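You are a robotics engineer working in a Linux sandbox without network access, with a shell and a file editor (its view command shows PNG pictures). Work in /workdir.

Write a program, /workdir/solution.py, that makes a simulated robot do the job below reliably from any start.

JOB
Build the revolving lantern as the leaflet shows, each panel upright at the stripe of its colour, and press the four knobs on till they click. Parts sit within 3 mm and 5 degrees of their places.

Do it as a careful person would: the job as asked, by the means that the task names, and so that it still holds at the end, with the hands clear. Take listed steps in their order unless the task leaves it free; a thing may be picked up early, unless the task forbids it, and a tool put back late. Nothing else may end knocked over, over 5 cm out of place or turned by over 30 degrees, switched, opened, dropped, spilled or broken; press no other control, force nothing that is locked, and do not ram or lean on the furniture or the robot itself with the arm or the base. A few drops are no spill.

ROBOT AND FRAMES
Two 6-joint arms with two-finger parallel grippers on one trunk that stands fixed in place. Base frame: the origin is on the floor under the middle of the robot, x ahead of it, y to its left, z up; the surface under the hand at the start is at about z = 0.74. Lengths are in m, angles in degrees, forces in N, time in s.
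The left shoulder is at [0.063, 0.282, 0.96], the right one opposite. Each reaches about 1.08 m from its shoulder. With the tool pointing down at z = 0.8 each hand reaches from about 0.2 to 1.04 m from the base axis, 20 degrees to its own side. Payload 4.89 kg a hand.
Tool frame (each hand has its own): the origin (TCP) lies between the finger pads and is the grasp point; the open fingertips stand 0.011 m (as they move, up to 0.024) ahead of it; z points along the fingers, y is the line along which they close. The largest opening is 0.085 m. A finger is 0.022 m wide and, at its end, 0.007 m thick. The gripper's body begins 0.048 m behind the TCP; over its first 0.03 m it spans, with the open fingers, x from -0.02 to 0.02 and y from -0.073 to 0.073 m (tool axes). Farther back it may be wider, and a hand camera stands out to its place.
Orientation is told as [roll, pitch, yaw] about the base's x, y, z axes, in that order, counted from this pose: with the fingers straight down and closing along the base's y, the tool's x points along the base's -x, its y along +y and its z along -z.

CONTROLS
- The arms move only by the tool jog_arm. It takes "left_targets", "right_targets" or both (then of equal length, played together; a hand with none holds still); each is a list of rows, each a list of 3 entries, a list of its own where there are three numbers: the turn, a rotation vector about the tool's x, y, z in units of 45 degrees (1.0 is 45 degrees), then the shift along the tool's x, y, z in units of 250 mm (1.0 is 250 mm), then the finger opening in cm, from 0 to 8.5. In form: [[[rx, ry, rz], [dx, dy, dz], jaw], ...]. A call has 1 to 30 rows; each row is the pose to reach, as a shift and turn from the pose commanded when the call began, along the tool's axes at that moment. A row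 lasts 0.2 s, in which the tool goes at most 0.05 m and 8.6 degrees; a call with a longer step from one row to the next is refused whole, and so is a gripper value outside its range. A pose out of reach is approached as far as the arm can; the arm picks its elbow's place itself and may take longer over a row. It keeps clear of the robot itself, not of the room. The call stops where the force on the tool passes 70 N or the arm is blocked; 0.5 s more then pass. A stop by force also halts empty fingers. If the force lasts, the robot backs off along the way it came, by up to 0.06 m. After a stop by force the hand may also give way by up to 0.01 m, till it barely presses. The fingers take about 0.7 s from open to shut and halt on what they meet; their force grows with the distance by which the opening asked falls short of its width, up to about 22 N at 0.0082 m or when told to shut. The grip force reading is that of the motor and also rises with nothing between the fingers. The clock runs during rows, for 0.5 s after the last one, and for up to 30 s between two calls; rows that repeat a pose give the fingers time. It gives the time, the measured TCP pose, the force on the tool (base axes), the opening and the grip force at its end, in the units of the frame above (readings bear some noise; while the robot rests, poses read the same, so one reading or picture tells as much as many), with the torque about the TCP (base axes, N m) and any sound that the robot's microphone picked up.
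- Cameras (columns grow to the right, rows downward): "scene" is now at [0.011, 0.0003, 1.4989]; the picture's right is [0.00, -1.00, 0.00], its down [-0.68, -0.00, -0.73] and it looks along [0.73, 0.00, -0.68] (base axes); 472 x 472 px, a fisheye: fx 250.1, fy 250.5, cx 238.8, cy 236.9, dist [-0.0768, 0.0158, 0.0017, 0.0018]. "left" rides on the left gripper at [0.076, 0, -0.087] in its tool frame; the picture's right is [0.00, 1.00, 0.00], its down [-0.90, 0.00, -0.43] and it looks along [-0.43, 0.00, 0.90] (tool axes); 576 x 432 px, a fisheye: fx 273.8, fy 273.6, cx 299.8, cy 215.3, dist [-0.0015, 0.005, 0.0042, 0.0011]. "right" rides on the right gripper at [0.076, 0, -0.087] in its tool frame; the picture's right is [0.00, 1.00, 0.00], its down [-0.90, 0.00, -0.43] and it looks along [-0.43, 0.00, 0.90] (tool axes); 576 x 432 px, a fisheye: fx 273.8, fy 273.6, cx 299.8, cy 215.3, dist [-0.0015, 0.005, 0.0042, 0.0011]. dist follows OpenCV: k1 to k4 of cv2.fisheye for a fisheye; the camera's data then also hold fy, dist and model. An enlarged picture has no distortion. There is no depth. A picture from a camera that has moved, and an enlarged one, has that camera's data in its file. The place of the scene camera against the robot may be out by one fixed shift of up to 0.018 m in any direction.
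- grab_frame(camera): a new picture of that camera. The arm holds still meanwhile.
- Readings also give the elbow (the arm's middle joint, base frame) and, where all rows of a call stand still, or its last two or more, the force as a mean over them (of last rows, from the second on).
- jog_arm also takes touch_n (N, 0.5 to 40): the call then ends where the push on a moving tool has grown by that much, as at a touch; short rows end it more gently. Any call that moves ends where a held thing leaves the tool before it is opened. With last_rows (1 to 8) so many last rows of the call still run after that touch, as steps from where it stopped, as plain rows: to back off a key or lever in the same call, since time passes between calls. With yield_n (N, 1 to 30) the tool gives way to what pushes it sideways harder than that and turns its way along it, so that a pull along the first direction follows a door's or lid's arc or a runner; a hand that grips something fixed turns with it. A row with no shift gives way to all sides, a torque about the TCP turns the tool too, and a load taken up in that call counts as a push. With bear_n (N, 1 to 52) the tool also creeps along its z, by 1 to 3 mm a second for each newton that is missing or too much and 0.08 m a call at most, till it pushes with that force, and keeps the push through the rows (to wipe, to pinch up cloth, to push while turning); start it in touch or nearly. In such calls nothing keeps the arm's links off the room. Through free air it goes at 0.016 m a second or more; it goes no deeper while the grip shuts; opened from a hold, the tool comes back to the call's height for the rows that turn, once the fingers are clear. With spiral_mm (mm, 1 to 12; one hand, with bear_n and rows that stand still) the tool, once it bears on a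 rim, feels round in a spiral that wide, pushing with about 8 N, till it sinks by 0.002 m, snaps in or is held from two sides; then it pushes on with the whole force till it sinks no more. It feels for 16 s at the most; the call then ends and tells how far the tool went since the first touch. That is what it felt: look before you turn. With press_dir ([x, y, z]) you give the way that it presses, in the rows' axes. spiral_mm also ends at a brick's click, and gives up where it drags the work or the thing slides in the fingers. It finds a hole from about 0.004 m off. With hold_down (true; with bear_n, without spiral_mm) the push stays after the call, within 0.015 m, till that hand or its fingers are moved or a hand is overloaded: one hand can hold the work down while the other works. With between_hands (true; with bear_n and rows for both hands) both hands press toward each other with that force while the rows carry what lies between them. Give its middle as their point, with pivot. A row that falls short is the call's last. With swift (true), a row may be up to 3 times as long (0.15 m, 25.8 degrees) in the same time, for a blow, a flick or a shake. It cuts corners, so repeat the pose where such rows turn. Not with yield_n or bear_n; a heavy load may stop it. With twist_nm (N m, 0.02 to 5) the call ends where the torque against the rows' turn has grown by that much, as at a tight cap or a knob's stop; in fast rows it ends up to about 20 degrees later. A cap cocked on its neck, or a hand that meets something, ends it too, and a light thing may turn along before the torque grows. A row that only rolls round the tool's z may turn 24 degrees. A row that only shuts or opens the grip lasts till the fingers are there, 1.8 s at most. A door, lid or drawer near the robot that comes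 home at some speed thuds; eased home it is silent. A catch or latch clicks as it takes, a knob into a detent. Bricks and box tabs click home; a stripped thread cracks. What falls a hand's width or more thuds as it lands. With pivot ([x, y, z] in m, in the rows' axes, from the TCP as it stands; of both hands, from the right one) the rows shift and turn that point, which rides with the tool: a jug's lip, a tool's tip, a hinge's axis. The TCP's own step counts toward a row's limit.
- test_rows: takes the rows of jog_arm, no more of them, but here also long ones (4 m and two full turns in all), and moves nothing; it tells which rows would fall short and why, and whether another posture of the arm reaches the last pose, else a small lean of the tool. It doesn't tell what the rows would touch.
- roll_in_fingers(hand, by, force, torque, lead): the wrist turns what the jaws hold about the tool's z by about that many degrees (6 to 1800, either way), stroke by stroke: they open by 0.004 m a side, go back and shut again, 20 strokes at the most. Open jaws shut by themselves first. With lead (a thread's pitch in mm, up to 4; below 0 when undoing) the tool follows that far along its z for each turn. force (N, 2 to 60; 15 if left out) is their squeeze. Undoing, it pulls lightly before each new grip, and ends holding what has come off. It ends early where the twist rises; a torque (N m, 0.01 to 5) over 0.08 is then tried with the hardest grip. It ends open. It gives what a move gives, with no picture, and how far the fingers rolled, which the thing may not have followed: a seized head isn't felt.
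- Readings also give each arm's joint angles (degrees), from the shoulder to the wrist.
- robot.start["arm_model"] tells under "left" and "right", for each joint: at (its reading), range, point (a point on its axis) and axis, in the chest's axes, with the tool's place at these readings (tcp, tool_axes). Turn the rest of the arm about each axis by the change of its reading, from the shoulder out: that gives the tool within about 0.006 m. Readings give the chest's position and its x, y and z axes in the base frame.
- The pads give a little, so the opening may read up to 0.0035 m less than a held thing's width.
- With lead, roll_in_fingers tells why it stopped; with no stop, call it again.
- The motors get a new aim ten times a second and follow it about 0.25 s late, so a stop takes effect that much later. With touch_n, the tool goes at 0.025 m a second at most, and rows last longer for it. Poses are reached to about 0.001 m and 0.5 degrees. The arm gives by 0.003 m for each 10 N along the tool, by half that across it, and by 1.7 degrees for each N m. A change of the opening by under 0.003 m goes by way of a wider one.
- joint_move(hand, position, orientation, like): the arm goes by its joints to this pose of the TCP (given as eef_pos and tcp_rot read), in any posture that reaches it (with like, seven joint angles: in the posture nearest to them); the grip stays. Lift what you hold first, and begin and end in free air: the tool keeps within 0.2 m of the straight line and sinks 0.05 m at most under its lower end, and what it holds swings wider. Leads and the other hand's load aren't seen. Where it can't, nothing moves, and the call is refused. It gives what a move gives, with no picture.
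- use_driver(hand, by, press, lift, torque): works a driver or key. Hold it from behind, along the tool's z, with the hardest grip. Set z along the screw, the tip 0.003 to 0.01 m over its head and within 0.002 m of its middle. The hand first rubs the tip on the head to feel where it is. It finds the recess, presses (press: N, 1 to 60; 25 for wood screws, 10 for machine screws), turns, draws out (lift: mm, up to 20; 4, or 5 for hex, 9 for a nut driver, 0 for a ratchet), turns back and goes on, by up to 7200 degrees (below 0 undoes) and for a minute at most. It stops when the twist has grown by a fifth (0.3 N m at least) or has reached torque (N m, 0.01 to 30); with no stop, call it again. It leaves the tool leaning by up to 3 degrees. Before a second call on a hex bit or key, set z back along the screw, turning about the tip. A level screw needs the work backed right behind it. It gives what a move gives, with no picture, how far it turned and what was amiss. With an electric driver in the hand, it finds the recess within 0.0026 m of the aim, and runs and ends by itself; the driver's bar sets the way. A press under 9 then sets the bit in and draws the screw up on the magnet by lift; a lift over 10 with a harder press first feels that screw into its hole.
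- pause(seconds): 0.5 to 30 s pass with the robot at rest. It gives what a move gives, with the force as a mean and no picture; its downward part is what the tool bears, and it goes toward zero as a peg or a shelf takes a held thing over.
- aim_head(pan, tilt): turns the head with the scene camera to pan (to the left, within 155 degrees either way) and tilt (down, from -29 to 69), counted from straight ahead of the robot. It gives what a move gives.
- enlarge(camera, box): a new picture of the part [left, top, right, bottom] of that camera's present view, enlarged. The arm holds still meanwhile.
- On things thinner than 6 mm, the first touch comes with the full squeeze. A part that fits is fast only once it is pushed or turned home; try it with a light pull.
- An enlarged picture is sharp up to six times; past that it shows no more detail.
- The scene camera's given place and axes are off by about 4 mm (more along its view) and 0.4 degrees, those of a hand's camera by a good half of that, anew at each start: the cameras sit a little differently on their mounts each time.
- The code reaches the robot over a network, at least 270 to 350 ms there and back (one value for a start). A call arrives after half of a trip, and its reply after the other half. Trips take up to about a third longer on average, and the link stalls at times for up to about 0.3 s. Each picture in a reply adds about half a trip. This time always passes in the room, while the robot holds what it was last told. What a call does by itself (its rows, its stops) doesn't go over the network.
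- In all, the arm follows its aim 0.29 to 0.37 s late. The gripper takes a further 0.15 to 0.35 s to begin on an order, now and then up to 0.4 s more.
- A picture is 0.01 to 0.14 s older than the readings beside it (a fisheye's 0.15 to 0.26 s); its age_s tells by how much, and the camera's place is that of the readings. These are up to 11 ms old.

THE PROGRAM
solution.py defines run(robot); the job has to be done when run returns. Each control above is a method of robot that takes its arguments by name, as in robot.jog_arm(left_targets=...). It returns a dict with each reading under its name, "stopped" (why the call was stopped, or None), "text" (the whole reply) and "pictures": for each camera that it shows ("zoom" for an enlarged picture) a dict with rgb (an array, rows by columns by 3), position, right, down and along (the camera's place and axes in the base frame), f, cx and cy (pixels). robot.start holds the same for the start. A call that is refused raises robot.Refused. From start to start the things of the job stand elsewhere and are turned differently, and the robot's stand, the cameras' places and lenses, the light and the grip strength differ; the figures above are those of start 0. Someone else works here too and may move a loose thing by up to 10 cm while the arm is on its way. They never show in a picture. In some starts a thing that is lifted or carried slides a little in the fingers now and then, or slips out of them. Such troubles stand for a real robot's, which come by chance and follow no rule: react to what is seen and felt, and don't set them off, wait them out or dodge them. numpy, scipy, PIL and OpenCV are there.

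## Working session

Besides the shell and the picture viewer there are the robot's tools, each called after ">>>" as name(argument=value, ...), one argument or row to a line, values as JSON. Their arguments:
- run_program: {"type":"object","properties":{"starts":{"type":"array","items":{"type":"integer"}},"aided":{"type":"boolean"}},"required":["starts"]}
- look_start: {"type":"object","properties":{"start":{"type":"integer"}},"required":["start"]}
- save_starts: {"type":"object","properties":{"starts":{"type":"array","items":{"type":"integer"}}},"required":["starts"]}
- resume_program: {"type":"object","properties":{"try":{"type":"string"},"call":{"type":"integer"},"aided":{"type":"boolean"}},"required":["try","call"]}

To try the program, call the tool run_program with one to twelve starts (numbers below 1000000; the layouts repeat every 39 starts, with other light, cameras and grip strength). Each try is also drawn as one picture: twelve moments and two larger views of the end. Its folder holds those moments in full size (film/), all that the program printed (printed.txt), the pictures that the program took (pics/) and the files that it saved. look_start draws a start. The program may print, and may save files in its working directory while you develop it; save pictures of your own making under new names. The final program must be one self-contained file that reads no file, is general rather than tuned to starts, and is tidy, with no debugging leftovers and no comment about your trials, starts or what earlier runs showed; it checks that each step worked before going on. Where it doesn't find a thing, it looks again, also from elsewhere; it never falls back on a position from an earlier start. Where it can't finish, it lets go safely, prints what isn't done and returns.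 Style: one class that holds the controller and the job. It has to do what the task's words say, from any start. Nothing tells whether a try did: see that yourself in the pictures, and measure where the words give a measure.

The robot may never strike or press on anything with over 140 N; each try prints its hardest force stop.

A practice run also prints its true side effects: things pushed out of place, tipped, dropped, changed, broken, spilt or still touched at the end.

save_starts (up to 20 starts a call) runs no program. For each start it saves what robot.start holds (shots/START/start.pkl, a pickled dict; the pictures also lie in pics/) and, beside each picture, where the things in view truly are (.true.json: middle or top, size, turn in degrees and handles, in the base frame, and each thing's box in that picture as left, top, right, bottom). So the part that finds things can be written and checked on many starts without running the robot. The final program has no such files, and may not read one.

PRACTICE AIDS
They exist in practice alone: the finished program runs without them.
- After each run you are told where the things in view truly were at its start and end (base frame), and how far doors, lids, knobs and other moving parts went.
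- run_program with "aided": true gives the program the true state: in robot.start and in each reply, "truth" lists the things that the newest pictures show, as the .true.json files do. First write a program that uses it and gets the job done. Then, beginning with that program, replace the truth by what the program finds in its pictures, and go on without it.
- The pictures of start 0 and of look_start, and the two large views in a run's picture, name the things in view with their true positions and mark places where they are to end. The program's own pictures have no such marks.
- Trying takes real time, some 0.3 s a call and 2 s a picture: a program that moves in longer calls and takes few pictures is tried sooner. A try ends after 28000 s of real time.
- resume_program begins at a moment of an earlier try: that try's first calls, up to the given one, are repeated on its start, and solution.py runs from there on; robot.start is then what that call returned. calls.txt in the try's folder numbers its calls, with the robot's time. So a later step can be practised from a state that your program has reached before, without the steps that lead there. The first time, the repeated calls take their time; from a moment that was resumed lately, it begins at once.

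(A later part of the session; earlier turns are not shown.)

```bash
cd /workdir; cat src/c_vision.py src/d_parts.py; cat ed.py mk.py xall.py xg.py
```

```text
# --------------------------------------------------------------------------------------- vision
# A shot is an undistorted picture with its camera's pose, and the solids that may hide things.

def project(shot, points):
    local = (points - shot.pose[:3, 3]) @ shot.pose[:3, :3]
    return shot.centre + shot.focal * local[..., :2] / np.maximum(local[..., 2:], 0.01)


def sample(image, pixels):
    """An image's values at an array of (column, row); zero outside it."""
    flat = pixels.reshape(len(pixels), -1, 2).astype(np.float32)
    values = cv2.remap(image, flat, None, cv2.INTER_LINEAR)
    return values.reshape(pixels.shape[:-1] + image.shape[2:])


def in_view(shot, pixels, border=5):
    return ((pixels > border) & (pixels < np.array(shot.size) - border)).all(-1)


def colour_maps(image, table):
    """How well each pixel shows each colour, given the colour in which the table appears."""
    balanced = cv2.GaussianBlur(image, (0, 0), 0.7) / np.float32(table)
    hue, saturation, value = cv2.split(cv2.cvtColor(balanced, cv2.COLOR_RGB2HSV))

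    def ramp(values, low, high):
        return np.clip((values - low) / (high - low), 0, 1)

    def tint(middle, width, least):
        return (ramp(abs(wrap(hue - middle)), width + 4, width - 2) * ramp(value, 0.08, 0.16)
                * ramp(saturation, least - 0.1, least + 0.05))

    maps = {"red": tint(358, 14, 0.3), "wood": tint(26, 8, 0.45), "yellow": tint(46, 8, 0.5),
            "green": tint(135, 30, 0.35), "blue": tint(220, 20, 0.35),
            "table": ramp(saturation, 0.22, 0.12) * ramp(value, 0.4, 0.6)}
    maps["paint"] = np.max([maps[colour] for colour in STRIPES], axis=0)
    maps["tan"] = tint(38, 8, 0.4)
    maps["other"] = 1 - maps["yellow"]
    nearby = cv2.blur(balanced * maps["table"][..., None], (45, 45))
    contrast = balanced * cv2.blur(maps["table"], (45, 45))[..., None] / (nearby + 1e-4)
    warm = ramp(contrast[..., 0] - contrast[..., 2], 0.03, 0.07)
    maps["wax"] = (np.maximum(warm, ramp(contrast.mean(2), 1.05, 1.11))
                   * ramp(saturation, 0.33, 0.25) * ramp(value, 0.5, 0.65))
    maps["bare"] = maps["table"] * (1 - maps["wax"])
    return maps


def search_table(form, shots, height, solids, count):
    """The best few places among solids on the table for a shape's colours, as (score, pose)."""
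    if not form.probes:
        return []
    cell = 0.003
    xs, ys = np.arange(0.45, 1.25, cell), np.arange(-0.85, 0.85, cell)
    grid = np.stack(np.meshgrid(xs, ys, [height], indexing="ij"), -1)[:, :, 0]
    layers = {}
    for z, colour in {probe[2:] for probe in form.probes}:
        total, views = np.zeros(grid.shape[:2], np.float32), 0.3
        for shot in shots:
            pixels = project(shot, grid + z * MM * Z)
            seen = sample(uncovered(shot, shot.hands + solids, height + z * MM), pixels)
            total, views = total + seen * sample(shot.colours[colour], pixels), views + seen
        layers[z, colour] = np.pad(total / np.maximum(views - 0.3, 0.5), 50)
    colours = [probe[3] for probe in form.probes]
    best, best_yaw = np.zeros(grid.shape[:2]), np.zeros(grid.shape[:2])
    for yaw in np.arange(0, form.period or 1, 4):
        sums = dict.fromkeys(colours, 0)
        for x, y, z, colour in form.probes:
            offset = carry(pose_at(yaw=yaw), (x, y, 0))[:2] * MM
            row, column = 50 + np.rint(offset / cell).astype(int)
            sums[colour] += layers[z, colour][row:row + len(xs), column:column + len(ys)]
        score = np.prod([sums[c] / colours.count(c) for c in sums], axis=0) ** (1 / len(sums))
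        best_yaw[score > best] = yaw
        best = np.maximum(best, score)
    best = cv2.GaussianBlur(best, (0, 0), 0.8)
    found = []
    for _ in range(count):
        peak = np.unravel_index(best.argmax(), best.shape)
        found.append((best[peak], pose_at(grid[peak], wrap(best_yaw[peak], form.period or 360))))
        best[np.linalg.norm(grid - grid[peak], axis=-1) < form.skeleton[:, :2].max() + 0.008] = 0
    return found


def search_space(form, shots, signs, start, height, solids, count):
    """The best few poses, of any lean, for a shape that has fallen from a pose among solids.

    Each shot has a map of signs: above zero where it shows the shape, below where it cannot be.
    """
    random = np.random.default_rng(0)
    points = 0.93 * random.permutation(form.skeleton - form.middle)[:48]
    spots = random.uniform((-0.2, -0.2, 0), (0.2, 0.2, 0.12), (20000, 3)) + (*start[:2, 3], height)
    poses = nudge(np.c_[spots, random.normal(0, (0.8, 0.8, 0.3), spots.shape)])[:, None]
    poses = poses @ pose_at(yaw=yaw_of(start))
    ways = [cv2.distanceTransform(np.uint8(sign < 0.2), cv2.DIST_L2, 3) for sign in signs]
    for size in np.geomspace(0.04, 0.001, 28):
        placings = points @ poses[..., :3, :3].swapaxes(-1, -2) + poses[..., None, :3, 3]
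        scores = 0
        for shot, sign, way in zip(shots, signs, ways):
            near = np.exp(-way / np.float32(3 * size * shot.focal))
            merit = 0.6 * near + (1 - near) * np.minimum(sign, 0)
            scores += sample(merit, project(shot, placings)).mean(-1) / len(shots)
        sunk = -distance(placings.reshape(-1, 3), solids).reshape(placings.shape[:-1])
        scores -= 20 * np.maximum(height - placings[..., 2].min(-1), 0)
        scores -= 60 * np.maximum(sunk, 0).mean(-1)
        scores -= 0.3 * np.maximum(1.2 - (poses[..., :3, :3] * start[:3, :3]).sum((-1, -2)), 0)
        order = np.argsort(-scores.max(1))[:100]
        best = poses[order, scores[order].argmax(1)]
        steps = random.normal(0, 0.6 * size, (len(best), 24, 6)) / np.repeat([1, points.max()], 3)
        steps[:, 0] = 0
        poses = best[:, None] @ nudge(steps.reshape(-1, 6)).reshape(len(best), -1, 4, 4)
    found = []
    for pose in best @ pose_at(-form.middle):
        if all(gap_between(pose, other) > 0.012 for other in found):
            found.append(pose)
    return found[:count]


def colour_share(form, pose, shots, colour):
    """How much of a shape's outline shows a colour, where the shots should see it."""
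    points, shown = carry(pose, form.middle + 0.93 * (form.skeleton - form.middle)), []
    for shot in shots:
        pixels = project(shot, points)
        seen = in_view(shot, pixels) & ~hidden(points, shot.pose[:3, 3], shot.blockers, 0.001)
        shown += list(sample(shot.colours[colour], pixels)[seen])
    return sum(shown) / (len(shown) + 10)


def visible_edges(form, pose, shot):
    """The edge points of a shape that a shot should show, with whether each is a bold edge."""
    eye = carry(inverse(pose), shot.pose[:3, 3])
    rows = np.array([*form.edges, *(row for p in form.profiles for row in flanks(p, eye))])
    points, first, second, sort = rows[:, :3], rows[:, 6:9], rows[:, 9:12], rows[:, 12]
    toward = unit(eye - points)
    facing = ((first * toward).sum(1) > 0).astype(int) + ((second * toward).sum(1) > 0)
    keep = (facing == 1) | ((facing == 2) & (sort != SMOOTH))
    keep &= ~hidden(points + 0.0004 * (first + second), eye, form.solids)
    keep &= in_view(shot, project(shot, carry(pose, points)))
    keep &= abs((rows[:, 3:6] * toward).sum(1)) < 0.985
    keep[keep] = ~hidden(carry(pose, points[keep]), shot.pose[:3, 3], shot.blockers, 0.0005)
    return rows[keep], ((facing == 1) | (sort >= MARK))[keep]


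def edge_pixels(shot, pose, rows):
    """Where edge points fall in a shot, and the edges' normals there."""
    pixels = project(shot, carry(pose, rows[:, :3]))
    along = unit(project(shot, carry(pose, rows[:, :3] + 1e-4 * rows[:, 3:6])) - pixels)
    return pixels, np.stack([along[:, 1], -along[:, 0]], 1)


def edge_motion(shot, pose, rows, pivot):
    """How many pixels edge points move across their edges for each nudge about the pivot."""
    pixels, normals = edge_pixels(shot, pose, rows)
    moves = pivot @ nudge(1e-5 * np.eye(6)) @ inverse(pivot) @ pose
    return np.stack([((project(shot, carry(move, rows[:, :3])) - pixels) * normals).sum(1)
                     for move in moves], 1) / 1e-5


def find_edges(shot, pose, rows, reach):
    """For each edge point the way to the likeliest edge across it, in pixels, and its weight."""
    pixels, normals = edge_pixels(shot, pose, rows)
    steps = np.arange(-reach - 1, reach + 1.01, 0.5)
    places = pixels[:, None] + steps[:, None] * normals[:, None]
    by_column, by_row = sample(shot.slopes[0], places), sample(shot.slopes[1], places)
    across = by_column * normals[:, None, :1] + by_row * normals[:, None, 1:]
    along = by_row * normals[:, None, :1] - by_column * normals[:, None, 1:]
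    strength = np.linalg.norm(across, axis=2)
    white = rows[:, 12] == WHITE_LINE
    strength[white] = np.maximum(across[white].sum(2), 0)
    middle, before, after = strength[:, 1:-1], strength[:, :-2], strength[:, 2:]
    is_peak = (middle >= before) & (middle > after)
    is_peak &= middle > 2 * np.linalg.norm(along[:, 1:-1], axis=2)
    merit = is_peak * np.sqrt(middle) * np.exp(-0.5 * (steps[1:-1] / reach) ** 2)
    pick = np.arange(len(rows)), merit.argmax(1)
    middle, before, after = middle[pick], before[pick], after[pick]
    offset = steps[1:-1][pick[1]] + 0.25 * (before - after) / (before - 2 * middle + after - 1e-6)
    weight = is_peak[pick] * np.clip((middle - 1.2) / 3, 0, 1)
    return np.where(weight > 0, offset, 0), weight


def search_edges(form, pose, shots, spread, pivot):
    """Poses within twice the spread at which the shape's bold edges fall best on the pictures'."""
    views = []
    for shot in shots:
        rows, bold = visible_edges(form, pose, shot)
        if bold.sum() > 5:
            views.append((shot, rows[bold][::bold.sum() // 120 + 1]))
    if not views:
        return []
    motion = np.concatenate([edge_motion(shot, pose, rows, pivot) for shot, rows in views])
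    speed = np.sqrt((motion ** 2).mean(0)) * 1.4 + 1e-6
    step = 1.5
    while np.prod(2 * np.rint(2 * spread * speed / step) + 1) > 5000:
        step *= 1.3
    ticks = [np.arange(-n, n + 1) * step for n in np.rint(2 * spread * speed / step)]
    trials = np.array(list(product(*ticks))) / speed
    while True:
        moves = pivot @ nudge(trials) @ inverse(pivot) @ pose
        score = 0
        for shot, rows in views:
            normals = edge_pixels(shot, pose, rows)[1]
            doubled = np.stack([normals[:, 0] ** 2 - normals[:, 1] ** 2, 2 * normals.prod(1)], 1)
            points = rows[:, :3] @ moves[:, :3, :3].transpose(0, 2, 1) + moves[:, None, :3, 3]
            field = cv2.GaussianBlur(shot.field, (0, 0), 0.5 * step)
            score = score + (sample(field, project(shot, points)) * doubled).sum((1, 2))
        score = score * np.exp(-0.015 * ((trials / (spread + 1e-9)) ** 2).sum(1))
        chosen = []
        for k in np.argsort(-score)[:400]:
            if all(abs((trials[k] - trials[j]) * speed).max() > 1.5 * step for j in chosen):
                chosen.append(k)
                if len(chosen) == 6:
                    break
        if step < 2.5:
            return list(moves[chosen[:3]])
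        step /= 2
        ticks = [(-step, 0, step) if wide else (0,) for wide in 2 * spread * speed > step]
        trials = (trials[chosen, None] + np.array(list(product(*ticks))) / speed).reshape(-1, 6)


def refine_edges(form, pose, guess, shots, spread, pivot):
    """Pulls a shape's edges onto the pictures'; gives the pose and the share of edges that fit."""
    free = spread > 0
    for reach in (4, 3, 2, 2, 1.5):
        motions, offsets, weights, counted = [], [], [], []
        for shot in shots:
            rows, bold = visible_edges(form, pose, shot)
            if bold.sum() > 5:
                offset, weight = find_edges(shot, pose, rows, reach)
                motions.append(edge_motion(shot, pose, rows, pivot)[:, free])
                offsets.append(offset)
                weights.append(weight * np.where(bold, 1, 0.3 * (reach < 3)))
                counted.append(bold)
        if not motions:
            return Record(pose=pose, match=0.0)
        motion, offset, weight, bold = map(np.concatenate, (motions, offsets, weights, counted))
        moved = inverse(pivot) @ pose @ inverse(guess) @ pivot
        moved = np.r_[moved[:3, 3], Rotation.from_matrix(moved[:3, :3]).as_rotvec()][free]
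        step = np.zeros(6)
        for _ in range(5):
            trust = 0.5 * weight / (1 + ((offset - motion @ step[free]) / (0.35 * reach)) ** 2)
            step[free] = np.linalg.solve(
                motion.T @ (motion * trust[:, None]) + np.diag(spread[free] ** -2.0),
                motion.T @ (offset * trust) - moved / spread[free] ** 2)
        pose = pivot @ nudge(step) @ inverse(pivot) @ pose
    return Record(pose=pose, match=np.minimum(3 * weight[bold], 1).sum() / max(bold.sum(), 25))


def fit_shape(form, guess, shots, spread, pivot=None):
    """A shape's pose in the shots near a guess, and the share of its edges that were found.

    The spread is the guess's doubt along and about the axes of the pivot, in mm and degrees.
    """
    pivot = guess if pivot is None else pivot
    spread = np.r_[np.array(spread[:3]) * MM, np.radians(spread[3:])]
    starts = [guess] + search_edges(form, guess, shots, spread, pivot)
    return best_of(refine_edges(form, start, guess, shots, spread, pivot) for start in starts)


def best_of(fits):
    return max(fits, key=lambda fit: fit.match)


def make_shot(picture, tool, mount_error, hands):
    """A shot from an enlarged picture, with the images that the edge searches work on."""
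    given = pose_at(picture["position"])
    axes = np.array([picture["right"], picture["down"], picture["along"]]).T
    given[:3, :3] = Rotation.from_matrix(axes).as_matrix()
    image = np.asarray(picture["rgb"], np.float32)
    smooth = cv2.GaussianBlur(image, (0, 0), 0.9)
    slopes = [cv2.Scharr(smooth, -1, *order) / 32 for order in ((1, 0), (0, 1))]
    xx, yy, xy = [(slopes[a] * slopes[b]).sum(2) for a, b in ((0, 0), (1, 1), (0, 1))]
    return Record(pose=tool @ mount_error @ inverse(tool) @ given, tool=tool, focal=picture["f"],
                  centre=np.array([picture["cx"], picture["cy"]]), size=image.shape[1::-1],
                  image=image, slopes=slopes, hands=hands, blockers=hands,
                  field=np.dstack([xx - yy, 2 * xy]) / (xx + yy + 16)[..., None])


def uncovered(shot, solids, height):
    """A map of where a shot looks down to a height past the solids."""
    pixels = np.stack(np.meshgrid(*[np.arange(0, n, 4) + 1.5 for n in shot.size]), -1)
    rays = np.dstack([(pixels - shot.centre) / shot.focal, np.ones(pixels.shape[:2])])
    rays = rays @ shot.pose[:3, :3].T
    eye = shot.pose[:3, 3]
    ground = eye + rays * (height - eye[2]) / np.minimum(rays[..., 2:], -0.05)
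    free = ~hidden(ground.reshape(-1, 3), eye, solids, 0.002).reshape(pixels.shape[:2])
    return cv2.resize(free.astype(np.float32), shot.size)


def add_colours(shot, height):
    """Gives a shot of the table its colour maps, and a map of where no hand is in the way."""
    shot.open, image = uncovered(shot, shot.hands, height), shot.image
    pale = (shot.open > 0.5) & (image.min(2) > 0.72 * image.max(2)) & (image.max(2) > 70)
    shot.colours = colour_maps(image, np.median(image[pale], axis=0) if pale.any() else 200)


def solve_mounts(floor, views):
    """The floor's pose and each camera's error on its mount, from (hand, shot) views of the floor.

    Each view may be a little out of its given place; also gives by how much they mostly are.
    """
    marks = []
    for hand, shot in views:
        pose = fit_shape(SHAPES["floor"], floor, [shot], (4, 4, 4, 0.3, 0.3, 1.5)).pose
        rows = visible_edges(SHAPES["floor"], pose, shot)[0]
        rows = rows[rows[:, 12] == WHITE_LINE]
        pixels, normals = edge_pixels(shot, pose, rows)
        offset, weight = find_edges(shot, pose, rows, 1.5)
        marks.append((rows[:, :3], pixels + offset[:, None] * normals,
                      normals * ((weight > 0.5) & (abs(offset) < 0.8))[:, None]))
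    doubt = np.r_[0.01, 0.01, 0.0005, 0.01, ([0.003] * 3 + [0.004] * 3) * 2,
                  [0.0003] * 3 * len(views)]

    def unpack(scaled):
        values = scaled * doubt
        errors = CAMERA_MOUNT @ nudge(values[4:16].reshape(2, 6)) @ inverse(CAMERA_MOUNT)
        return (floor @ nudge([*values[:3], 0, 0, values[3]]), dict(zip(HANDS, errors)),
                values[16:].reshape(-1, 3))

    def misfits(scaled):
        pose, errors, shifts = unpack(scaled)
        parts = [scaled]
        for (hand, shot), (points, pixels, normals), shift in zip(views, marks, shifts):
            seen = shot.tool @ inverse(shot.tool @ errors[hand]) @ shifted(pose, shift)
            parts.append(((project(shot, carry(seen, points)) - pixels) * normals).sum(1))
        return np.concatenate(parts)

    pose, errors, shifts = unpack(least_squares(misfits, np.zeros(len(doubt))).x)
    return pose, errors, np.percentile(abs(shifts).max(1), 80)


# ------------------------------------------------------------------------------------- handling

TILTS = (0, -10, 10, -18, 18, -25, 25, -30, 30, -35, 35, -42, 42, -50, 50)
ANY_YAW, QUARTERS = range(0, 360, 20), range(0, 360, 90)
STAND_OFF, LIFT = 0.075, 0.07
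LINK_RADIUS, TALLEST = 0.055, 0.197
SMALL = ("knob", "candle")
OWN_COLOUR = {"candle": "wax", "drum": "yellow", "post": "tan", "frame": "red", "knob": "yellow"}
ATTEMPTS = 5
NOWHERE = pose_at()

# Where the tool stands (x, y) for wide shots of the table, in a first round and in later ones.
OVERVIEW_SPOTS = (((0.76, 0.46), (0.74, 0.12)), ((0.7, 0.6), (0.8, 0.28), (0.64, 0.06)),
                  ((0.84, 0.5), (0.62, 0.32), (0.78, 0.04)))
# The tool's bearing, lean and spin, how far right and down the floor is in the picture, the range.
CALIBRATION_VIEWS = ((16, 35, 0, 0, 8, 0.44), (0, 12, 0, 0, -18, 0.26), (0, 20, 50, -20, 0, 0.26),
                     (0, 25, 115, 0, 12, 0.26), (0, 20, -50, 20, 5, 0.26),
                     (0, 25, -115, 0, -12, 0.26), (-25, 25, 0, 0, 5, 0.42))
SEARCH_VIEWS = ((0, 0, 0, 0, -10, 0.28), (40, 40, 0, 0, -10, 0.3), (-40, 40, 0, 0, -10, 0.3),
                (0, 55, 0, 0, -10, 0.3), (0, -10, 130, 0, -10, 0.3))


def handling(width, low, depth, yaws, spots=((0, 0),), margin=10, push=4, hover=22,
             tilts=TILTS, slid=False):
    """How a thing is held; lengths in millimetres.

    The fingers reach down to one of the heights low, and the spot lies the depth behind their
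    tips. They come with the margin to either side. The thing is measured at the hover above its
    place and put in with the push at most, or else it is only slid along the table.
    """
    grips = []
    for yaw, tilt, (along, across), height in product(yaws, tilts, spots, low):
        sine = np.sin(np.radians(tilt))
        tips = np.array([along - depth * sine, across, height + 11 * abs(sine)]) * MM
        pose = pose_at(yaw=yaw) @ backed(tool_at(tips, 0, tilt), fingertip(width * MM))
        grips.append(Record(pose=pose, yaw=yaw, style=(tilt, along, across, height),
                            effort=((abs(tilt) - abs(tilts[0])) / 35) ** 2 + (height - low[0]) / 3))
    return Record(grips=grips, width=width * MM, opening=(width + 2 * margin) * MM, push=push,
                  release=(width + 2 * min(margin, 4)) * MM, hover=hover * MM, slid=slid)


PANEL_SPOTS = ((0, 0), (-15, 0), (15, 0))
HANDLING = {
    "candle": handling(24, [22], 8, ANY_YAW, push=6),
    "drum": handling(14, [73], 8, ANY_YAW, push=6),
    "post": handling(18, [116], 17, QUARTERS, margin=7, push=10, hover=40),
    "panel": handling(4, [100, 116], 15, (90, 270), PANEL_SPOTS, margin=7, push=6),
    "frame": handling(28, [2], 0, QUARTERS, ((0, -CORNER), (0, CORNER))),
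    "knob": handling(19, [3], 8, ANY_YAW, push=8),
}
# A panel that leans close to another is pinched by its very edge.
PINCHING = handling(4, [116, 124], 15, (90, 270), PANEL_SPOTS, margin=2.5, push=6, tilts=TILTS[:7])
# A small part that lies on its side is set upright, or else first turned to lie another way.
RIGHTING = {"knob": handling(19, [-4.5], 0, ANY_YAW, tilts=(-40, 50)),
            "candle": handling(24, [6], 2, ANY_YAW, tilts=(-40, 50))}
FROM_ABOVE = (90, 70, 110, -90, -70, -110)
TURNING = {"knob": handling(19, [-4], 3, (0, 180), tilts=FROM_ABOVE),
           "candle": handling(24, [8], 5, (0, 180), tilts=FROM_ABOVE)}
# The floor is drawn by its spindle and the rack by a panel; open fingers shove them back.
DRAWING = {"floor": handling(3.2, [FLOOR_TOP + 4], 10, ANY_YAW, slid=True),
           "rack": handling(4, [100], 15, (90, 270), PANEL_SPOTS, margin=7, slid=True)}
SHOVE_GAP = 12
SHOVING = {name: handling(60, [8], 0, (0,), ((-half - 11 - SHOVE_GAP, 0),), 0,
                          tilts=(-18, -25, -35), slid=True)
           for name, half in (("floor", 90), ("rack", 85))}


def hand_for(spot):
    return "left" if spot[1] > 0 else "right"


def lying(kind, spot, yaw):
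    """The pose of a small part that lies on its side over a spot of the table, its top to a yaw."""
    form = SHAPES[kind]
    return pose_at(spot + form.solids[0].half[0] * Z, yaw, 90) @ pose_at(-form.middle)


def righting(thing):
    """The move that sets a thing upright in its holder."""
    middle = thing.pose @ pose_at(thing.sunk / 2 * Z)
    return pose_at(middle[:3, 3], yaw_of(middle)) @ inverse(middle) if thing.holder else np.eye(4)


def place_in(holder, seat, entry=0.0, kind=None, **details):
    """A seat in a holder's frame, or on the table; a part meets it at the entry above the seat."""
    return Record(holder=holder, seat=seat, entry=entry, kind=kind,
                  play=0.002 if holder else 0.005, **details)


def lantern_place(title, kind, spot, height, entry, yaw=0, colour=None):
    return place_in("floor", pose_at(np.array([*spot, height]) * MM, yaw), entry * MM,
                    title=title, kind=kind, colour=colour)


CORNER_NAMES = ("red-yellow", "yellow-green", "green-blue", "blue-red")
FRAME_SEAT = FLOOR_TOP - TENON + POST_TOP
POST_PLACES = [lantern_place(f"{name} post", "post", CORNERS[k], FLOOR_TOP - TENON, TENON, 90 * k)
               for k, name in enumerate(CORNER_NAMES)]
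PANEL_PLACES = [lantern_place(f"{colour} panel", "panel", quarter_turned([(CORNER, 0)], k)[0],
                              FLOOR_TOP, POST_TOP - TENON, 90 * k, colour)
                for k, colour in enumerate(STRIPES)]
KNOB_PLACES = [lantern_place(f"{name} knob", "knob", CORNERS[k], FRAME_SEAT + 10.5, 9)
               for k, name in enumerate(CORNER_NAMES)]
LEAFLET_STEPS = [lantern_place("candle", "candle", CANDLE_HOLE, FLOOR_TOP - 20, 20),
                 lantern_place("drum", "drum", (0, 0), 61, 77),
                 *[POST_PLACES[k] for k in (2, 1, 3, 0)],
                 *[PANEL_PLACES[k] for k in (1, 0, 3, 2)],
                 lantern_place("frame", "frame", (0, 0), FRAME_SEAT, 20),
                 *[KNOB_PLACES[k] for k in (1, 2, 0, 3)]]
FARTHEST_PLACES = (PANEL_PLACES[0], POST_PLACES[2], PANEL_PLACES[3])

# How far a thing's pose is in doubt (mm along and degrees about its axes) where it stands, when
# it is looked at again, and in the hand (the tool's axes).
STANDING = {"post": (2, 2, 0, 0.5, 0.5, 3), "panel": (1, 2, 0, 0, 2, 1),
            "candle": (4, 4, 0, 0, 0, 0), "drum": (4, 4, 0, 0, 0, 0), "knob": (4, 4, 0, 0, 0, 0),
            "floor": (3, 3, 0, 0, 0, 1.5), "frame": (4, 4, 0, 0, 0, 2),
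            "rack": (4, 4, 0, 0, 0, 2), "post block": (4, 4, 0, 0, 0, 2)}
SEATED = (1, 1, 2, 1.5, 1.5, 2)
DRAGGED = (5, 5, 0, 0, 0, 5)
IN_HAND = (4, 0.4, 4, 0.5, 4, 0.5)
SLID, SLIDES = (4, 0.4, 4, 0.5, 10, 0.5), (0, 10, 20, 30)
LYING = (0.5, 3, 3, 8, 8, 0)
FALLEN = (2, 2, 2, 2, 2, 2)
GOOD_MATCH, SURE_MATCH = 0.5, 0.75

# Sideways tries, in millimetres, for a part that lands on the rim of its place.
PECKS = [(0, 0)] * 3 + around(0.7, 4) + around(1.4, 7)
def sub(f,a,b,n=1):
    s=open(f).read(); assert s.count(a)>=1,(f,a); s=s.replace(a,b) if n==0 else s.replace(a,b,n); open(f,'w').write(s)
def cut(f,a,b,new):
    """replace from a up to (not including) b"""
    s=open(f).read(); i=s.index(a); j=s.index(b,i) if b else len(s); open(f,'w').write(s[:i]+new+s[j:])
A,B,C,D,E='src/a_geom.py','src/b_shapes.py','src/c_vision.py','src/d_parts.py','src/e_builder.py'
# usage: mk.py            -> final solution.py
#        mk.py exp.py [state.pkl] -> dev build
import sys,glob,base64,zlib
src=''.join(open(f).read() for f in sorted(glob.glob('src/*.py')))
if len(sys.argv)>1:
    r=None
    if len(sys.argv)>2: r=(int(sys.argv[2][-8:-4]),base64.b64encode(zlib.compress(open(sys.argv[2],'rb').read())).decode())
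    src+=open('dev.py').read()+f'RESUME = {r!r}\n'+open(sys.argv[1]).read()
    if r: print('resume at call',r[0])
compile(src,'solution.py','exec'); open('solution.py','w').write(src); print(len(src.split('\n')),'lines')
def experiment(b): b.do_job()
# whole job; the first lift of each listed part is dropped on purpose
def experiment(b):
    rng=np.random.default_rng(int(b.tool('left')[0,3]*1e6)+SEED)
    todo=list(DROPS); feel=LanternBuilder.feel
    def short(s,hand,goal,force,pace=.004):
        load=s.load[hand]
        if force==15 and load and getattr(load.place,'title',None) in todo:
            todo.remove(load.place.title)
            feel(s,hand,between(s.aim[hand],goal,min(1,rng.uniform(.03,.07)/gap_between(s.aim[hand],goal))),force,pace)
            log('PRINT DROPPING',load.name); s.jaw[hand]=load.kit.width+.004; LanternBuilder.jog(s,hand,[s.aim[hand]]*3)
            s.set_jaw(hand,0); log('PRINT still held')
        return feel(s,hand,goal,force,pace)
    Dev.feel=short
    b.do_job()
```

```bash
cd /workdir; cat dev.py sm.py mo.py off.py; ls runs | tail -30
```

```text
# ================================================================ dev harness
import pickle, base64, time as _t, traceback, zlib
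np.set_printoptions(precision=4, suppress=True, linewidth=170)
_log = open('log.txt', 'w')
_print = print
def log(*a): _print(*a, file=_log, flush=True)
def print(*a): _print(*a); log('PRINT', *a)
class Proxy:
    def __init__(s, robot, n=0): s.r, s.n, s.start, s.Refused, s.time = robot, n, robot.start, robot.Refused, 0
    def __getattr__(s, name):
        def call(**kw):
            r = getattr(s.r, name)(**kw); s.n += 1; s.time = r.get('time', s.time)
            if name == 'jog_arm':
                h = 'left' if 'left_targets' in kw else 'right'
                o = {k: v for k, v in kw.items() if not k.endswith('targets')}
                extra = {k: v for k, v in r.items() if not k.startswith(('left', 'right', 'chest', 'head', 'time', 'text', 'pictures', 'stopped'))}
                log(f"   j{s.n} t{s.time} {h[0]} n{len(kw[h+'_targets'])} {o or ''} p{r[h+'_eef_pos']} r{r[h+'_tcp_rot']} F{r[h+'_ft_force']} T{r[h+'_wrist_torque']} g{r[h+'_finger_gap']}", extra or '', 'STOP ' + r['stopped'][:110] if r['stopped'] else '')
                notes = [l for l in r['text'].split('\n') if not l.startswith(('left', 'right', 'chest', 'head', 'time', 'stopped in'))]
                if notes: log('   NOTE', notes)
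            return r
        return call
def overlay(shot, form, pose):
    im = np.ascontiguousarray(shot.image[:, :, ::-1].astype(np.uint8))
    rows, bold = visible_edges(form, pose, shot)
    if len(rows):
        px, _ = edge_pixels(shot, pose, rows); off, w = find_edges(shot, pose, rows, 1.5)
        for p, b, ww in zip(px, bold, w):
            cv2.circle(im, tuple((p * 16).astype(int).tolist()), 16, ((0, 255, 0) if b else (255, 255, 0)) if ww > .15 else ((255, 0, 255) if b else (255, 0, 0)), -1, cv2.LINE_AA, 4)
    return im
def vec(p): return np.r_[p[:3, 3] * 1000, Rotation.from_matrix(p[:3, :3]).as_rotvec(degrees=True)].round(2).tolist()
class Dev(LanternBuilder):
    def state(s): return {k: v for k, v in s.__dict__.items() if k != 'robot'}
    def dump(s, tag):
        st = s.state(); st['readings'] = {k: v for k, v in st['readings'].items() if k != 'pictures'}
        st['lens'] = {h: dict(s.lens[h], rgb=np.zeros((432, 576, 0))) for h in HANDS}
        pickle.dump(st, open(f'{tag}_{s.robot.n:04d}.pkl', 'wb'))
    def look(s, hands, points=None):
        shots = super().look(hands, points)
        for k, (h, sh) in enumerate(zip(hands, shots)): sh.n = s.robot.n - len(hands) + 1 + k; sh.hand = h
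        s.dump('look'); return shots
    def fit(s, name, shots, spread=None, pivot=None, guess=None):
        t = _t.process_time(); f = super().fit(name, shots, spread, pivot, guess)
        if not shots or guess is not None and spread is SLID and f.match < 2: return f
        pass; th = s.things[name]; pv = th.pose if pivot is None else pivot
        log(f"  fit {name} @{shots[0].n} m{f.match:.2f} d{vec(inverse(pv) @ f.pose @ inverse(th.pose) @ pv)} at{f.pose[:3,3]} {_t.process_time()-t:.1f}s")
        if len(shots) <= 2 and guess is None and (len(shots) == 2 or name != "floor"): cv2.imwrite(f"fit_{shots[0].n:04d}_{name.replace(' ', '')}.jpg", np.hstack([overlay(sh, SHAPES[th.kind], f.pose) for sh in shots]), [1, 88])
        return f
    def best_shift(s, name, effort):
        t = _t.process_time(); r = super().best_shift(name, effort); log(' SHIFT', name, r, f'{_t.process_time()-t:.1f}s'); return r
    def survey(s):
        r = super().survey(); log(' SURVEY missing', r); return r
    def search_fallen(s, name):
        s.dump('state'); log(f'== FALLEN {name} call {s.robot.n} t{s.robot.time}'); super().search_fallen(name); t = s.things[name]; log(' FOUND', name, t.holder, vec(t.pose))
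    def stand_up(s, name):
        s.dump('state'); log(f'== STANDUP {name} call {s.robot.n} t{s.robot.time}'); return super().stand_up(name)
    def measure(s, load, place):
        before = load.in_hand; r = super().measure(load, place); log('  inhand', vec(load.in_hand @ inverse(before))); return r
    def plan(s, names, seat=None, kit=None):
        t = _t.process_time(); p = super().plan(names, seat, kit)
        log(' plan', names, p and (p.name, p.hand, tool_angles(p.grip).round(), p.grip[:3, 3], round(yaw_of(p.turn)), np.float64(0)), f'{_t.process_time()-t:.1f}s'); return p
    def route(s, hand, goal):
        t = _t.process_time(); r = super().route(hand, goal); log(f'  route {hand} {len(r)-1} legs {_t.process_time()-t:.1f}s'); return r
    def shove_back(s, name):
        s.dump('state'); log(f'== SHOVE {name} call {s.robot.n} t{s.robot.time}'); return super().shove_back(name)
    def draw_nearer(s, name, *a):
        s.dump('state'); log(f'== DRAW {name} call {s.robot.n} t{s.robot.time}'); return super().draw_nearer(name, *a)
    def mount(s, place):
        s.dump('state'); log(f'== MOUNT {place.title} call {s.robot.n} t{s.robot.time}'); return super().mount(place)
    def sits(s, name, place, shots):
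        ok = super().sits(name, place, shots); log(' VERIFY', name, ok, vec(inverse(s.seat(place)) @ s.things[name].pose)); return ok
_solve = solve_mounts
def solve_mounts(floor, views):
    r = _solve(floor, views); log('CALIB', vec(r[0]), {h: vec(inverse(CAMERA_MOUNT) @ e @ CAMERA_MOUNT) for h, e in r[1].items()}, r[2], len(views)); return r
def upgrade(b):
    b.clicked = False
    b.__dict__.setdefault('setbacks', 0)
    b.__dict__.setdefault('work_area', placed(b.things['floor'].pose @ pose_at(-b.drawn.get('floor', np.zeros(3))), [block((-180, 100), 560, 10)]))
    for t in b.things.values(): t.__dict__.setdefault('fall', None); t.__dict__.setdefault('home', None)
    if not hasattr(b, 'drawn'):
        b.drawn = {}
        for t in b.things.values(): t.sunk = {'rack': .018, 'post block': .019}.get(t.holder, 0)
def run(robot):
    if RESUME:
        b = Dev.__new__(Dev); b.__dict__.update(pickle.loads(zlib.decompress(base64.b64decode(RESUME[1])))); upgrade(b); b.robot = Proxy(robot, RESUME[0])
    else: b = Dev(Proxy(robot))
    try: experiment(b)
    except Exception: log(traceback.format_exc()); print(traceback.format_exc()[-400:])
    b.dump('end')
# compact per-mount summary of a run
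import sys,re
for run in sys.argv[1:]:
    print('####',run); out=''
    for l in open(f'runs/{run}/log.txt'):
        if l.startswith('=='):
            print(out); w=l.split(); out=' '.join(w[2:-3])[:12]+'@'+w[-2]+':'; mode=w[1]
        elif l.startswith(' plan'):
            m=re.search(r"\('([^']*)', '(\w)\w*', array\(\[(.*?)\]\).*float64\((.*?)\)",l); out+=f" {m[2]}{[int(float(x)) for x in m[3].split(',')][1]} c{m[4]}"
        elif l.startswith('PRINT'): out+=' !!'+l[6:].strip().replace('Setback: ','')
        elif l.startswith(' SURVEY'):
            out+=' SV'+l[16:].strip(); 
        elif l.startswith(' VERIFY'):
            v=eval(l[l.index('['):]); out+=f" V{'' if 'True' in l else 'X'}({v[0]:.1f},{v[1]:.1f},{v[2]:.1f})"
        elif l.startswith('   j'):
            if 'STOP' in l:
                tn=re.search(r"touch_n': (?:np.float64.)?([\d.]+)",l); out+=f" T{tn[1] if tn else '?STOP'}"
            if 'heard' in l: out+=' <'+re.search(r"'heard': '(.*?)'",l)[1]+'>'
        elif l.startswith('  fit') and out and '!!' not in out.split('SV')[-1]:
            m=re.match(r"  fit (.*) @\d+ m([\d.]+) d(\[.*?\])",l); d=eval(m[3])
            if float(m[2])<.62 or max(map(abs,d[:3]))>3 or max(map(abs,d[3:]))>3.5: out+=f" [{m[1]} m{m[2]} {','.join(f'{x:.0f}' for x in d)}]"
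    print(out)
# montage of a run's zoom pictures: mo.py RUN first_index count [cols]
import sys,glob,cv2,numpy as np
run,i0,n=sys.argv[1],int(sys.argv[2]),int(sys.argv[3]); cols=int(sys.argv[4]) if len(sys.argv)>4 else 4
calls=[l.split() for l in open(f'runs/{run}/calls.txt') if l[0].isdigit()]
en=[int(c[0]) for c in calls if c[-1]=='enlarge']
fs=sorted(glob.glob(f'runs/{run}/pics/*_zoom.png'),key=lambda f:int(f.split('/')[-1].split('_')[0]))
assert len(fs)==len(en),(len(fs),len(en))
ims=[]; S=1600//cols
for c,f in [(c,f) for c,f in zip(en,fs) if c>=i0][:n]:
    im=cv2.resize(cv2.imread(f),(S,S),interpolation=cv2.INTER_AREA)[::-1,::-1].copy(); cv2.putText(im,str(c),(5,22),0,.8,(255,0,255),2); ims.append(im)
while len(ims)%cols: ims.append(ims[0]*0)
cv2.imwrite('v.jpg',np.vstack([np.hstack(ims[i:i+cols]) for i in range(0,len(ims),cols)]))
import json,glob,time,sys,pickle,os
exec(''.join(open(f).read() for f in sorted(glob.glob('/workdir/src/*.py'))))
np.set_printoptions(precision=4,suppress=True,linewidth=170)
_d=open('/workdir/dev.py').read(); exec(_d[_d.index('def overlay'):_d.index('class Dev')])
def pic(f):
    d=json.load(open(f.replace('.png','.json'))); d['rgb']=cv2.imread(f)[:,:,::-1].copy(); return d
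def builder(f):
    b=LanternBuilder.__new__(LanternBuilder); b.__dict__.update(pickle.load(open(f,'rb'))); return b
def looks(run): return sorted(glob.glob(f'runs/{run}/look_*.pkl'))
def load(run,n):
    """builder and shots of the look that contains call n"""
    f=[f for f in looks(run) if int(f[-8:-4])>=n][0]; b=builder(f); last=int(f[-8:-4])
    calls=[l.split() for l in open(f'runs/{run}/calls.txt')]; en=[int(c[0]) for c in calls if c[-1]=='enlarge']
    zs=sorted(glob.glob(f'runs/{run}/pics/*_zoom.json'),key=lambda z:int(os.path.basename(z).split('_')[0])); en=en[len(en)-len(zs):]
    shots=[]
    for k in ([last-1,last] if last-1 in en else [last]):
        p=pic(zs[en.index(k)].replace('.json','.png'))
        h=min(HANDS,key=lambda h:np.linalg.norm(b.tool(h)[:3,3]-p['position']))
        sol=placed(b.tool(h),gripper_solids(b.gap(h))[:-3])+placed(b.tool(OTHER[h]),gripper_solids(b.gap(OTHER[h])))
        s=make_shot(p,b.tool(h),b.mount_error[h],sol); s.hand=h; s.n=k; s.picture=p; shots.append(s)
    return b,shots
def tile(ims,cols):
    ims=ims+[ims[0]*0]*(-len(ims)%cols); return np.vstack([np.hstack(ims[i:i+cols]) for i in range(0,len(ims),cols)])
def survey_shots(run,calls):
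    shots=[]
    for n in calls:
        b,s=load(run,n); s=s[-1]; add_colours(s,b.table); shots.append(s)
    return b,shots
def surveys(run):
    """call numbers of the shots of each survey"""
    out=[]; L=open(f'runs/{run}/log.txt').read().split('\n'); ns=[int(f[-8:-4]) for f in looks(run)]; first=None
    import re
    for l in L:
        m=re.match(r'  fit .* @(\d+)',l)
        if m: first=int(m[1])
        if l.startswith(' SURVEY'):
            k=ns.index(first); out.append(ns[k:k+(4 if ns[k+2]-ns[k+1]>3 and (k+4>=len(ns) or ns[k+3]-ns[k+2]==3 and ns[k+2]-ns[k+1]>3) else 6)])
    return out
030_start18
030_start5
031_start5
032_start18
033_start17
033_start5
034_start13
034_start17
034_start40
034_start42
034_start45
034_start47
034_start49
034_start51
034_start54
034_start58
035_start3
035_start8
036_start20
036_start21
036_start22
036_start23
036_start24
036_start25
036_start26
036_start27
036_start28
037_start20
037_start21
037_start27
```

```bash
cd /workdir; ls runs/036_start20 | head; cat runs/036_start20/printed.txt; sed -n 1,5p runs/036_start20/calls.txt; grep -n "enlarge" runs/036_start20/calls.txt | awk '{print $1}' | tr '\n' ' ' | cut -c1-1500
```

```text
calls.txt
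film
film.png
pics
printed.txt
solution.py
Setback: panel 3 does not go into its place.
Setback: the fingers missed panel 3.
Setback: the fingers missed panel 3.
Setback: the fingers missed panel 3.
Setback: the fingers missed panel 3.
Giving up: the step 'mount' failed again and again.
Setback: floor is not where it was.
Setback: floor is not where it was.
Setback: floor is not where it was.
Setback: floor is not where it was.
Setback: floor is not where it was.
Not done: the step 'shove back' failed again and again.
Not built in: green panel, yellow panel, red panel, frame, yellow-green knob, green-blue knob, red-yellow knob, blue-red knob.
1 4.2 s jog_arm
2 8.4 s jog_arm
3 9.8 s pause
4 10.1 s enlarge
5 15.9 s jog_arm
4:4 8:8 11:11 15:15 18:18 22:22 27:27 30:30 35:35 39:39 42:42 46:46 51:51 54:54 58:58 61:61 65:65 68:68 73:73 85:85 89:89 98:98 99:99 102:102 103:103 112:112 113:113 118:118 129:129 130:130 133:133 134:134 144:144 145:145 150:150 161:161 162:162 165:165 166:166 175:175 176:176 179:179 190:190 191:191 194:194 195:195 206:206 207:207 210:210 221:221 222:222 225:225 226:226 236:236 237:237 240:240 251:251 252:252 255:255 256:256 266:266 267:267 272:272 283:283 284:284 287:287 288:288 300:300 301:301 305:305 316:316 317:317 320:320 321:321 329:329 330:330 338:338 339:339 344:344 345:345 350:350 351:351 356:356 357:357 362:362 363:363 368:368 369:369 374:374 375:375 380:380 381:381 386:386 387:387 392:392 393:393 398:398 399:399 404:404 405:405 411:411 412:412 415:415 416:416 428:428 431:431 434:434 438:438 441:441 444:444 449:449 463:463 466:466 469:469 473:473 476:476 479:479 484:484 498:498 501:501 505:505 508:508 513:513 527:527 530:530 533:533 537:537 540:540 543:543 548:548 562:562 567:567 570:570 574:574 577:577 582:582 587:587 590:590 593:593 597:597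 600:600 603:603 608:608 613:613 616:616 619:619 623:623 626:626 629:629 634:634 639:639 642:642 646:646 649:649 654:654 
```

```bash
cd /workdir; python sm.py 034_start13 034_start17 034_start40 034_start42 034_start45 034_start47 034_start49 034_start51 034_start54 034_start58 037_start20 037_start21 2>&1 | grep -E "####|\[|!!" | cut -c1-330
```

```text
#### 034_start13
 SV[]
drum@123: l-25 c2.63 [drum m0.89 -1,-0,3,0,0,-0] T3 T4.5 T6.0 V(-0.3,-0.1,0.0)
yellow-green@461: l-10 c2.62 [floor m0.00 0,0,0,0,0,-0] [floor m0.00 0,0,0,0,0,0] T3 <snap> [floor m0.00 0,0,0,0,0,-0] V(-0.4,-0.4,0.8)
floor@582: l-18 c0.31 [floor m0.95 -3,1,0,0,0,-0] !!The lantern is built.
#### 034_start17
 SV[]
green-blue p@154: l0 c2.06 [post 3 m0.83 -0,-0,3,0,-0,-0] T3 V(0.3,0.1,0.4)
yellow panel@351: l-10 c1.87 !!panel 0 slipped out of the fingers. SV[]
yellow panel@385: l-10 c1.87 [panel 0 m0.93 -12,-0,-1,-0,12,-0] [panel 0 m0.86 -2,0,-1,0,7,-0] T3 T4.5 [panel 0 m1.00 0,-0,-4,-1,0,-0] VX(1.1,2.6,0.0) !!panel 0 does not sit in its place. SV[]
yellow-green@545: l-10 c2.49 [floor m0.00 -0,0,0,0,0,-0] [floor m0.00 0,0,0,0,0,-0] T3 <snap> [floor m0.00 0,0,0,0,0,0] V(0.2,-0.8,1.3)
floor@666: r-18 c0.31 !!The lantern is built.
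#### 034_start40
 SV[]
drum@120: l-25 c2.63 [drum m0.86 -2,0,5,-0,-0,-0] T3 V(-0.3,0.1,0.0)
yellow panel@343: l-10 c1.99 T3 [panel 0 m1.00 -0,-0,-4,-0,-0,-0] V(0.1,0.3,0.0)
yellow-green@443: l-10 c2.72 [floor m0.00 0,0,0,0,0,0] [floor m0.00 0,0,0,0,0,0] T3 <snap> [floor m0.00 0,0,0,0,0,-0] V(0.9,0.1,0.3)
floor@564: l-18 c0.31 !!The lantern is built.
#### 034_start42
 SV[]
drum@117: l-10 c1.86 [drum m0.81 -3,0,5,-0,1,-0] T3 V(0.2,1.0,0.0)
blue panel@297: l0 c3.16 [rack m0.97 -4,0,0,0,0,-0] T3 V(0.2,-0.1,0.0)
green panel@331: l-10 c3.69 [rack m0.92 3,-0,0,0,0,0] T3 V(0.4,-0.0,0.0)
yellow-green@462: l-10 c2.38 [floor m0.00 0,0,0,0,0,0] [floor m0.00 0,0,0,0,0,0] T3 <snap> [floor m0.00 0,-0,0,0,0,-0] V(-0.5,-0.6,0.8)
floor@583: l-18 c0.31 [floor m0.95 -1,-10,0,0,0,0] !!The lantern is built.
#### 034_start45
 SV[]
drum@135: l0 c1.67 [drum m0.21 5,-1,0,0,0,0] !!drum is not where it was. SV[]
yellow-green@484: l-10 c2.35 [floor m0.00 0,0,0,0,0,-0] [knob 2 m0.88 4,-0,-0,0,-2,-0] [floor m0.00 0,-0,0,0,0,-0] T3 <snap> [floor m0.00 -0,0,0,0,0,-0] V(-0.1,-1.0,1.4)
rack@621: l-18 c0.3 !!The lantern is built.
#### 034_start47
 SV[]
yellow-green@449: l-10 c2.58 !!the fingers missed knob 3. SV[]
yellow-green@484: l-10 c2.58 [floor m0.00 0,-0,0,0,0,0] [floor m0.00 0,0,0,0,0,0] T3 <snap> [floor m0.00 0,0,0,0,0,-0] V(0.2,0.2,0.4)
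floor@605: l-18 c0.31 !!The lantern is built.
#### 034_start49
 SV[]
blue panel@289: l0 c3.18 [panel 1 m0.95 -3,0,1,-0,0,-0] T3 V(-0.3,-0.9,0.0)
yellow panel@356: l-10 c1.95 T3 [panel 0 m1.00 0,0,-4,0,0,-0] V(-0.2,-0.0,0.0)
frame@424: r0 c1.64 T5 !!something is in the way of frame. SV[]
yellow-green@487: l-10 c2.71 [floor m0.00 0,0,0,0,0,-0] [floor m0.00 0,-0,0,0,0,0] T3 <snap> [floor m0.00 0,-0,0,0,0,0] V(-0.6,0.5,0.2)
floor@608: l-18 c0.31 [floor m0.98 -1,-4,-0,0,0,-0]
rack@625: !!The lantern is built.
#### 034_start51
 SV[]
blue-red pos@219: r0 c1.86 [post 2 m0.87 1,0,8,-0,0,-0] T2.5 T3 V(0.2,0.3,0.3)
green panel@324: l0 c3.2 T2.5 T3 [panel 3 m0.97 -0,0,-3,0,-2,0] V(0.9,-0.6,0.0)
yellow panel@364: l-10 c1.94 T3 [panel 0 m1.00 0,0,-4,0,0,-0] V(0.3,-1.4,0.0)
red panel@398: l10 c1.99 T3 [panel 2 m0.95 0,-0,-5,-0,-0,1] V(0.3,1.2,0.0)
yellow-green@465: l-10 c2.46 [floor m0.00 0,0,0,0,0,0] [floor m0.00 0,0,0,0,0,-0] T3 <snap> [floor m0.00 0,0,0,0,0,0] V(-0.3,0.1,0.9)
floor@586: l-18 c0.31 !!The lantern is built.
#### 034_start54
 SV[]
floor@110: r-30 c2.71 [floor m0.93 1,-1,0,0,0,-4]
blue panel@320: l0 c3.0 [rack m0.96 4,-0,0,0,0,0] T3 V(0.8,-1.1,0.0)
red panel@423: l10 c2.08 [panel 2 m0.32 -0,-2,-0,-0,10,-0] T3 V(0.0,-0.1,0.0)
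floor@616: r-18 c0.31 [floor m0.97 -1,-5,-0,0,0,-0]
rack@634: l-18 c0.3 !!The lantern is built.
#### 034_start58
 SV[]
rack@68: l-10 c2.87 T2.5 T3 l0 c1.69 [rack m0.97 5,-1,0,0,0,0]
floor@111: l-30 c2.71 [floor m0.91 1,-0,0,0,0,4]
drum@186: l-25 c2.62 [drum m0.81 1,0,5,-0,-1,0] T3 T4.5 V(0.2,0.5,0.0)
blue panel@342: l0 c3.08 [rack m0.97 -4,0,0,0,0,0] T3 V(0.0,-0.3,0.0)
yellow-green@510: l-10 c2.69 [floor m0.00 0,-0,0,0,0,-0] [floor m0.00 -0,0,0,0,0,0] T3 <snap> [floor m0.00 0,0,0,0,0,0] V(-0.2,-0.9,0.7)
red-yellow k@571: l0 c2.3 [knob 0 m0.88 2,0,-3,-0,-4,0] T3 <snap> V(-0.7,0.5,1.7)
rack@649: l-18 c0.3 !!The lantern is built.
#### 037_start20
 SV[]
drum@114: l-18 c0.0 [drum m0.90 -3,1,4,0,0,-0] T3 V(-0.1,0.7,0.0)
blue panel@270: l0 c0.0 [panel 1 m0.59 2,0,1,-0,-0,-0] T3 V(-0.3,-0.7,0.0)
frame@404: r0 c0.0 T15 !!frame slipped out of the fingers. SV[]
frame@440: r0 c0.0 [floor m0.00 0,0,0,0,0,0] [floor m0.00 -0,-0,0,0,0,-0] T3 V(-0.2,-0.2,0.2)
yellow-green@472: l-18 c0.0 [floor m0.00 -0,-0,0,0,0,-0] [floor m0.00 0,-0,0,0,0,-0] T3 <snap> [floor m0.00 0,0,0,0,0,0] V(-0.7,-0.7,0.5)
blue-red kno@563: l0 c0.0 [knob 2 m0.93 -1,1,1,-0,4,0] T3 <snap> V(0.0,0.3,0.7)
floor@593: l-18 c0.0 !!The lantern is built.
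#### 037_start21
 SV[]
drum@119: l-25 c0.0 [drum m0.82 -5,0,3,0,0,-0] T3 V(-1.0,-0.1,0.0)
blue panel@285: l0 c0.0 [panel 1 m0.94 -2,0,4,-0,1,-0] T3 V(0.1,-0.1,0.0)
red panel@386: l-10 c0.0 T3 [panel 2 m1.00 0,-0,-4,-0,0,0] V(-0.3,-0.1,0.0)
floor@574: !!The lantern is built.
```

```bash
cd /workdir; python mo.py 036_start20 316 12 4; sed -n 305,335p runs/036_start20/calls.txt
```

```text
305 793.7 s enlarge
306 796.3 s jog_arm
307 797.8 s jog_arm
308 801.8 s jog_arm
309 803.4 s jog_arm
310 805.1 s jog_arm
311 809.7 s jog_arm
312 812.6 s jog_arm
313 816.0 s jog_arm
314 818.0 s jog_arm
315 819.3 s pause
316 819.7 s enlarge
317 820.3 s enlarge
318 825.6 s jog_arm
319 826.9 s pause
320 827.3 s enlarge
321 827.9 s enlarge
322 833.5 s jog_arm
323 836.2 s jog_arm
324 838.0 s jog_arm
325 840.0 s jog_arm
326 842.1 s jog_arm
327 844.4 s jog_arm
328 845.8 s pause
329 846.1 s enlarge
330 846.7 s enlarge
331 853.7 s jog_arm
332 856.6 s jog_arm
333 858.3 s jog_arm
334 860.4 s jog_arm
335 862.8 s jog_arm
```

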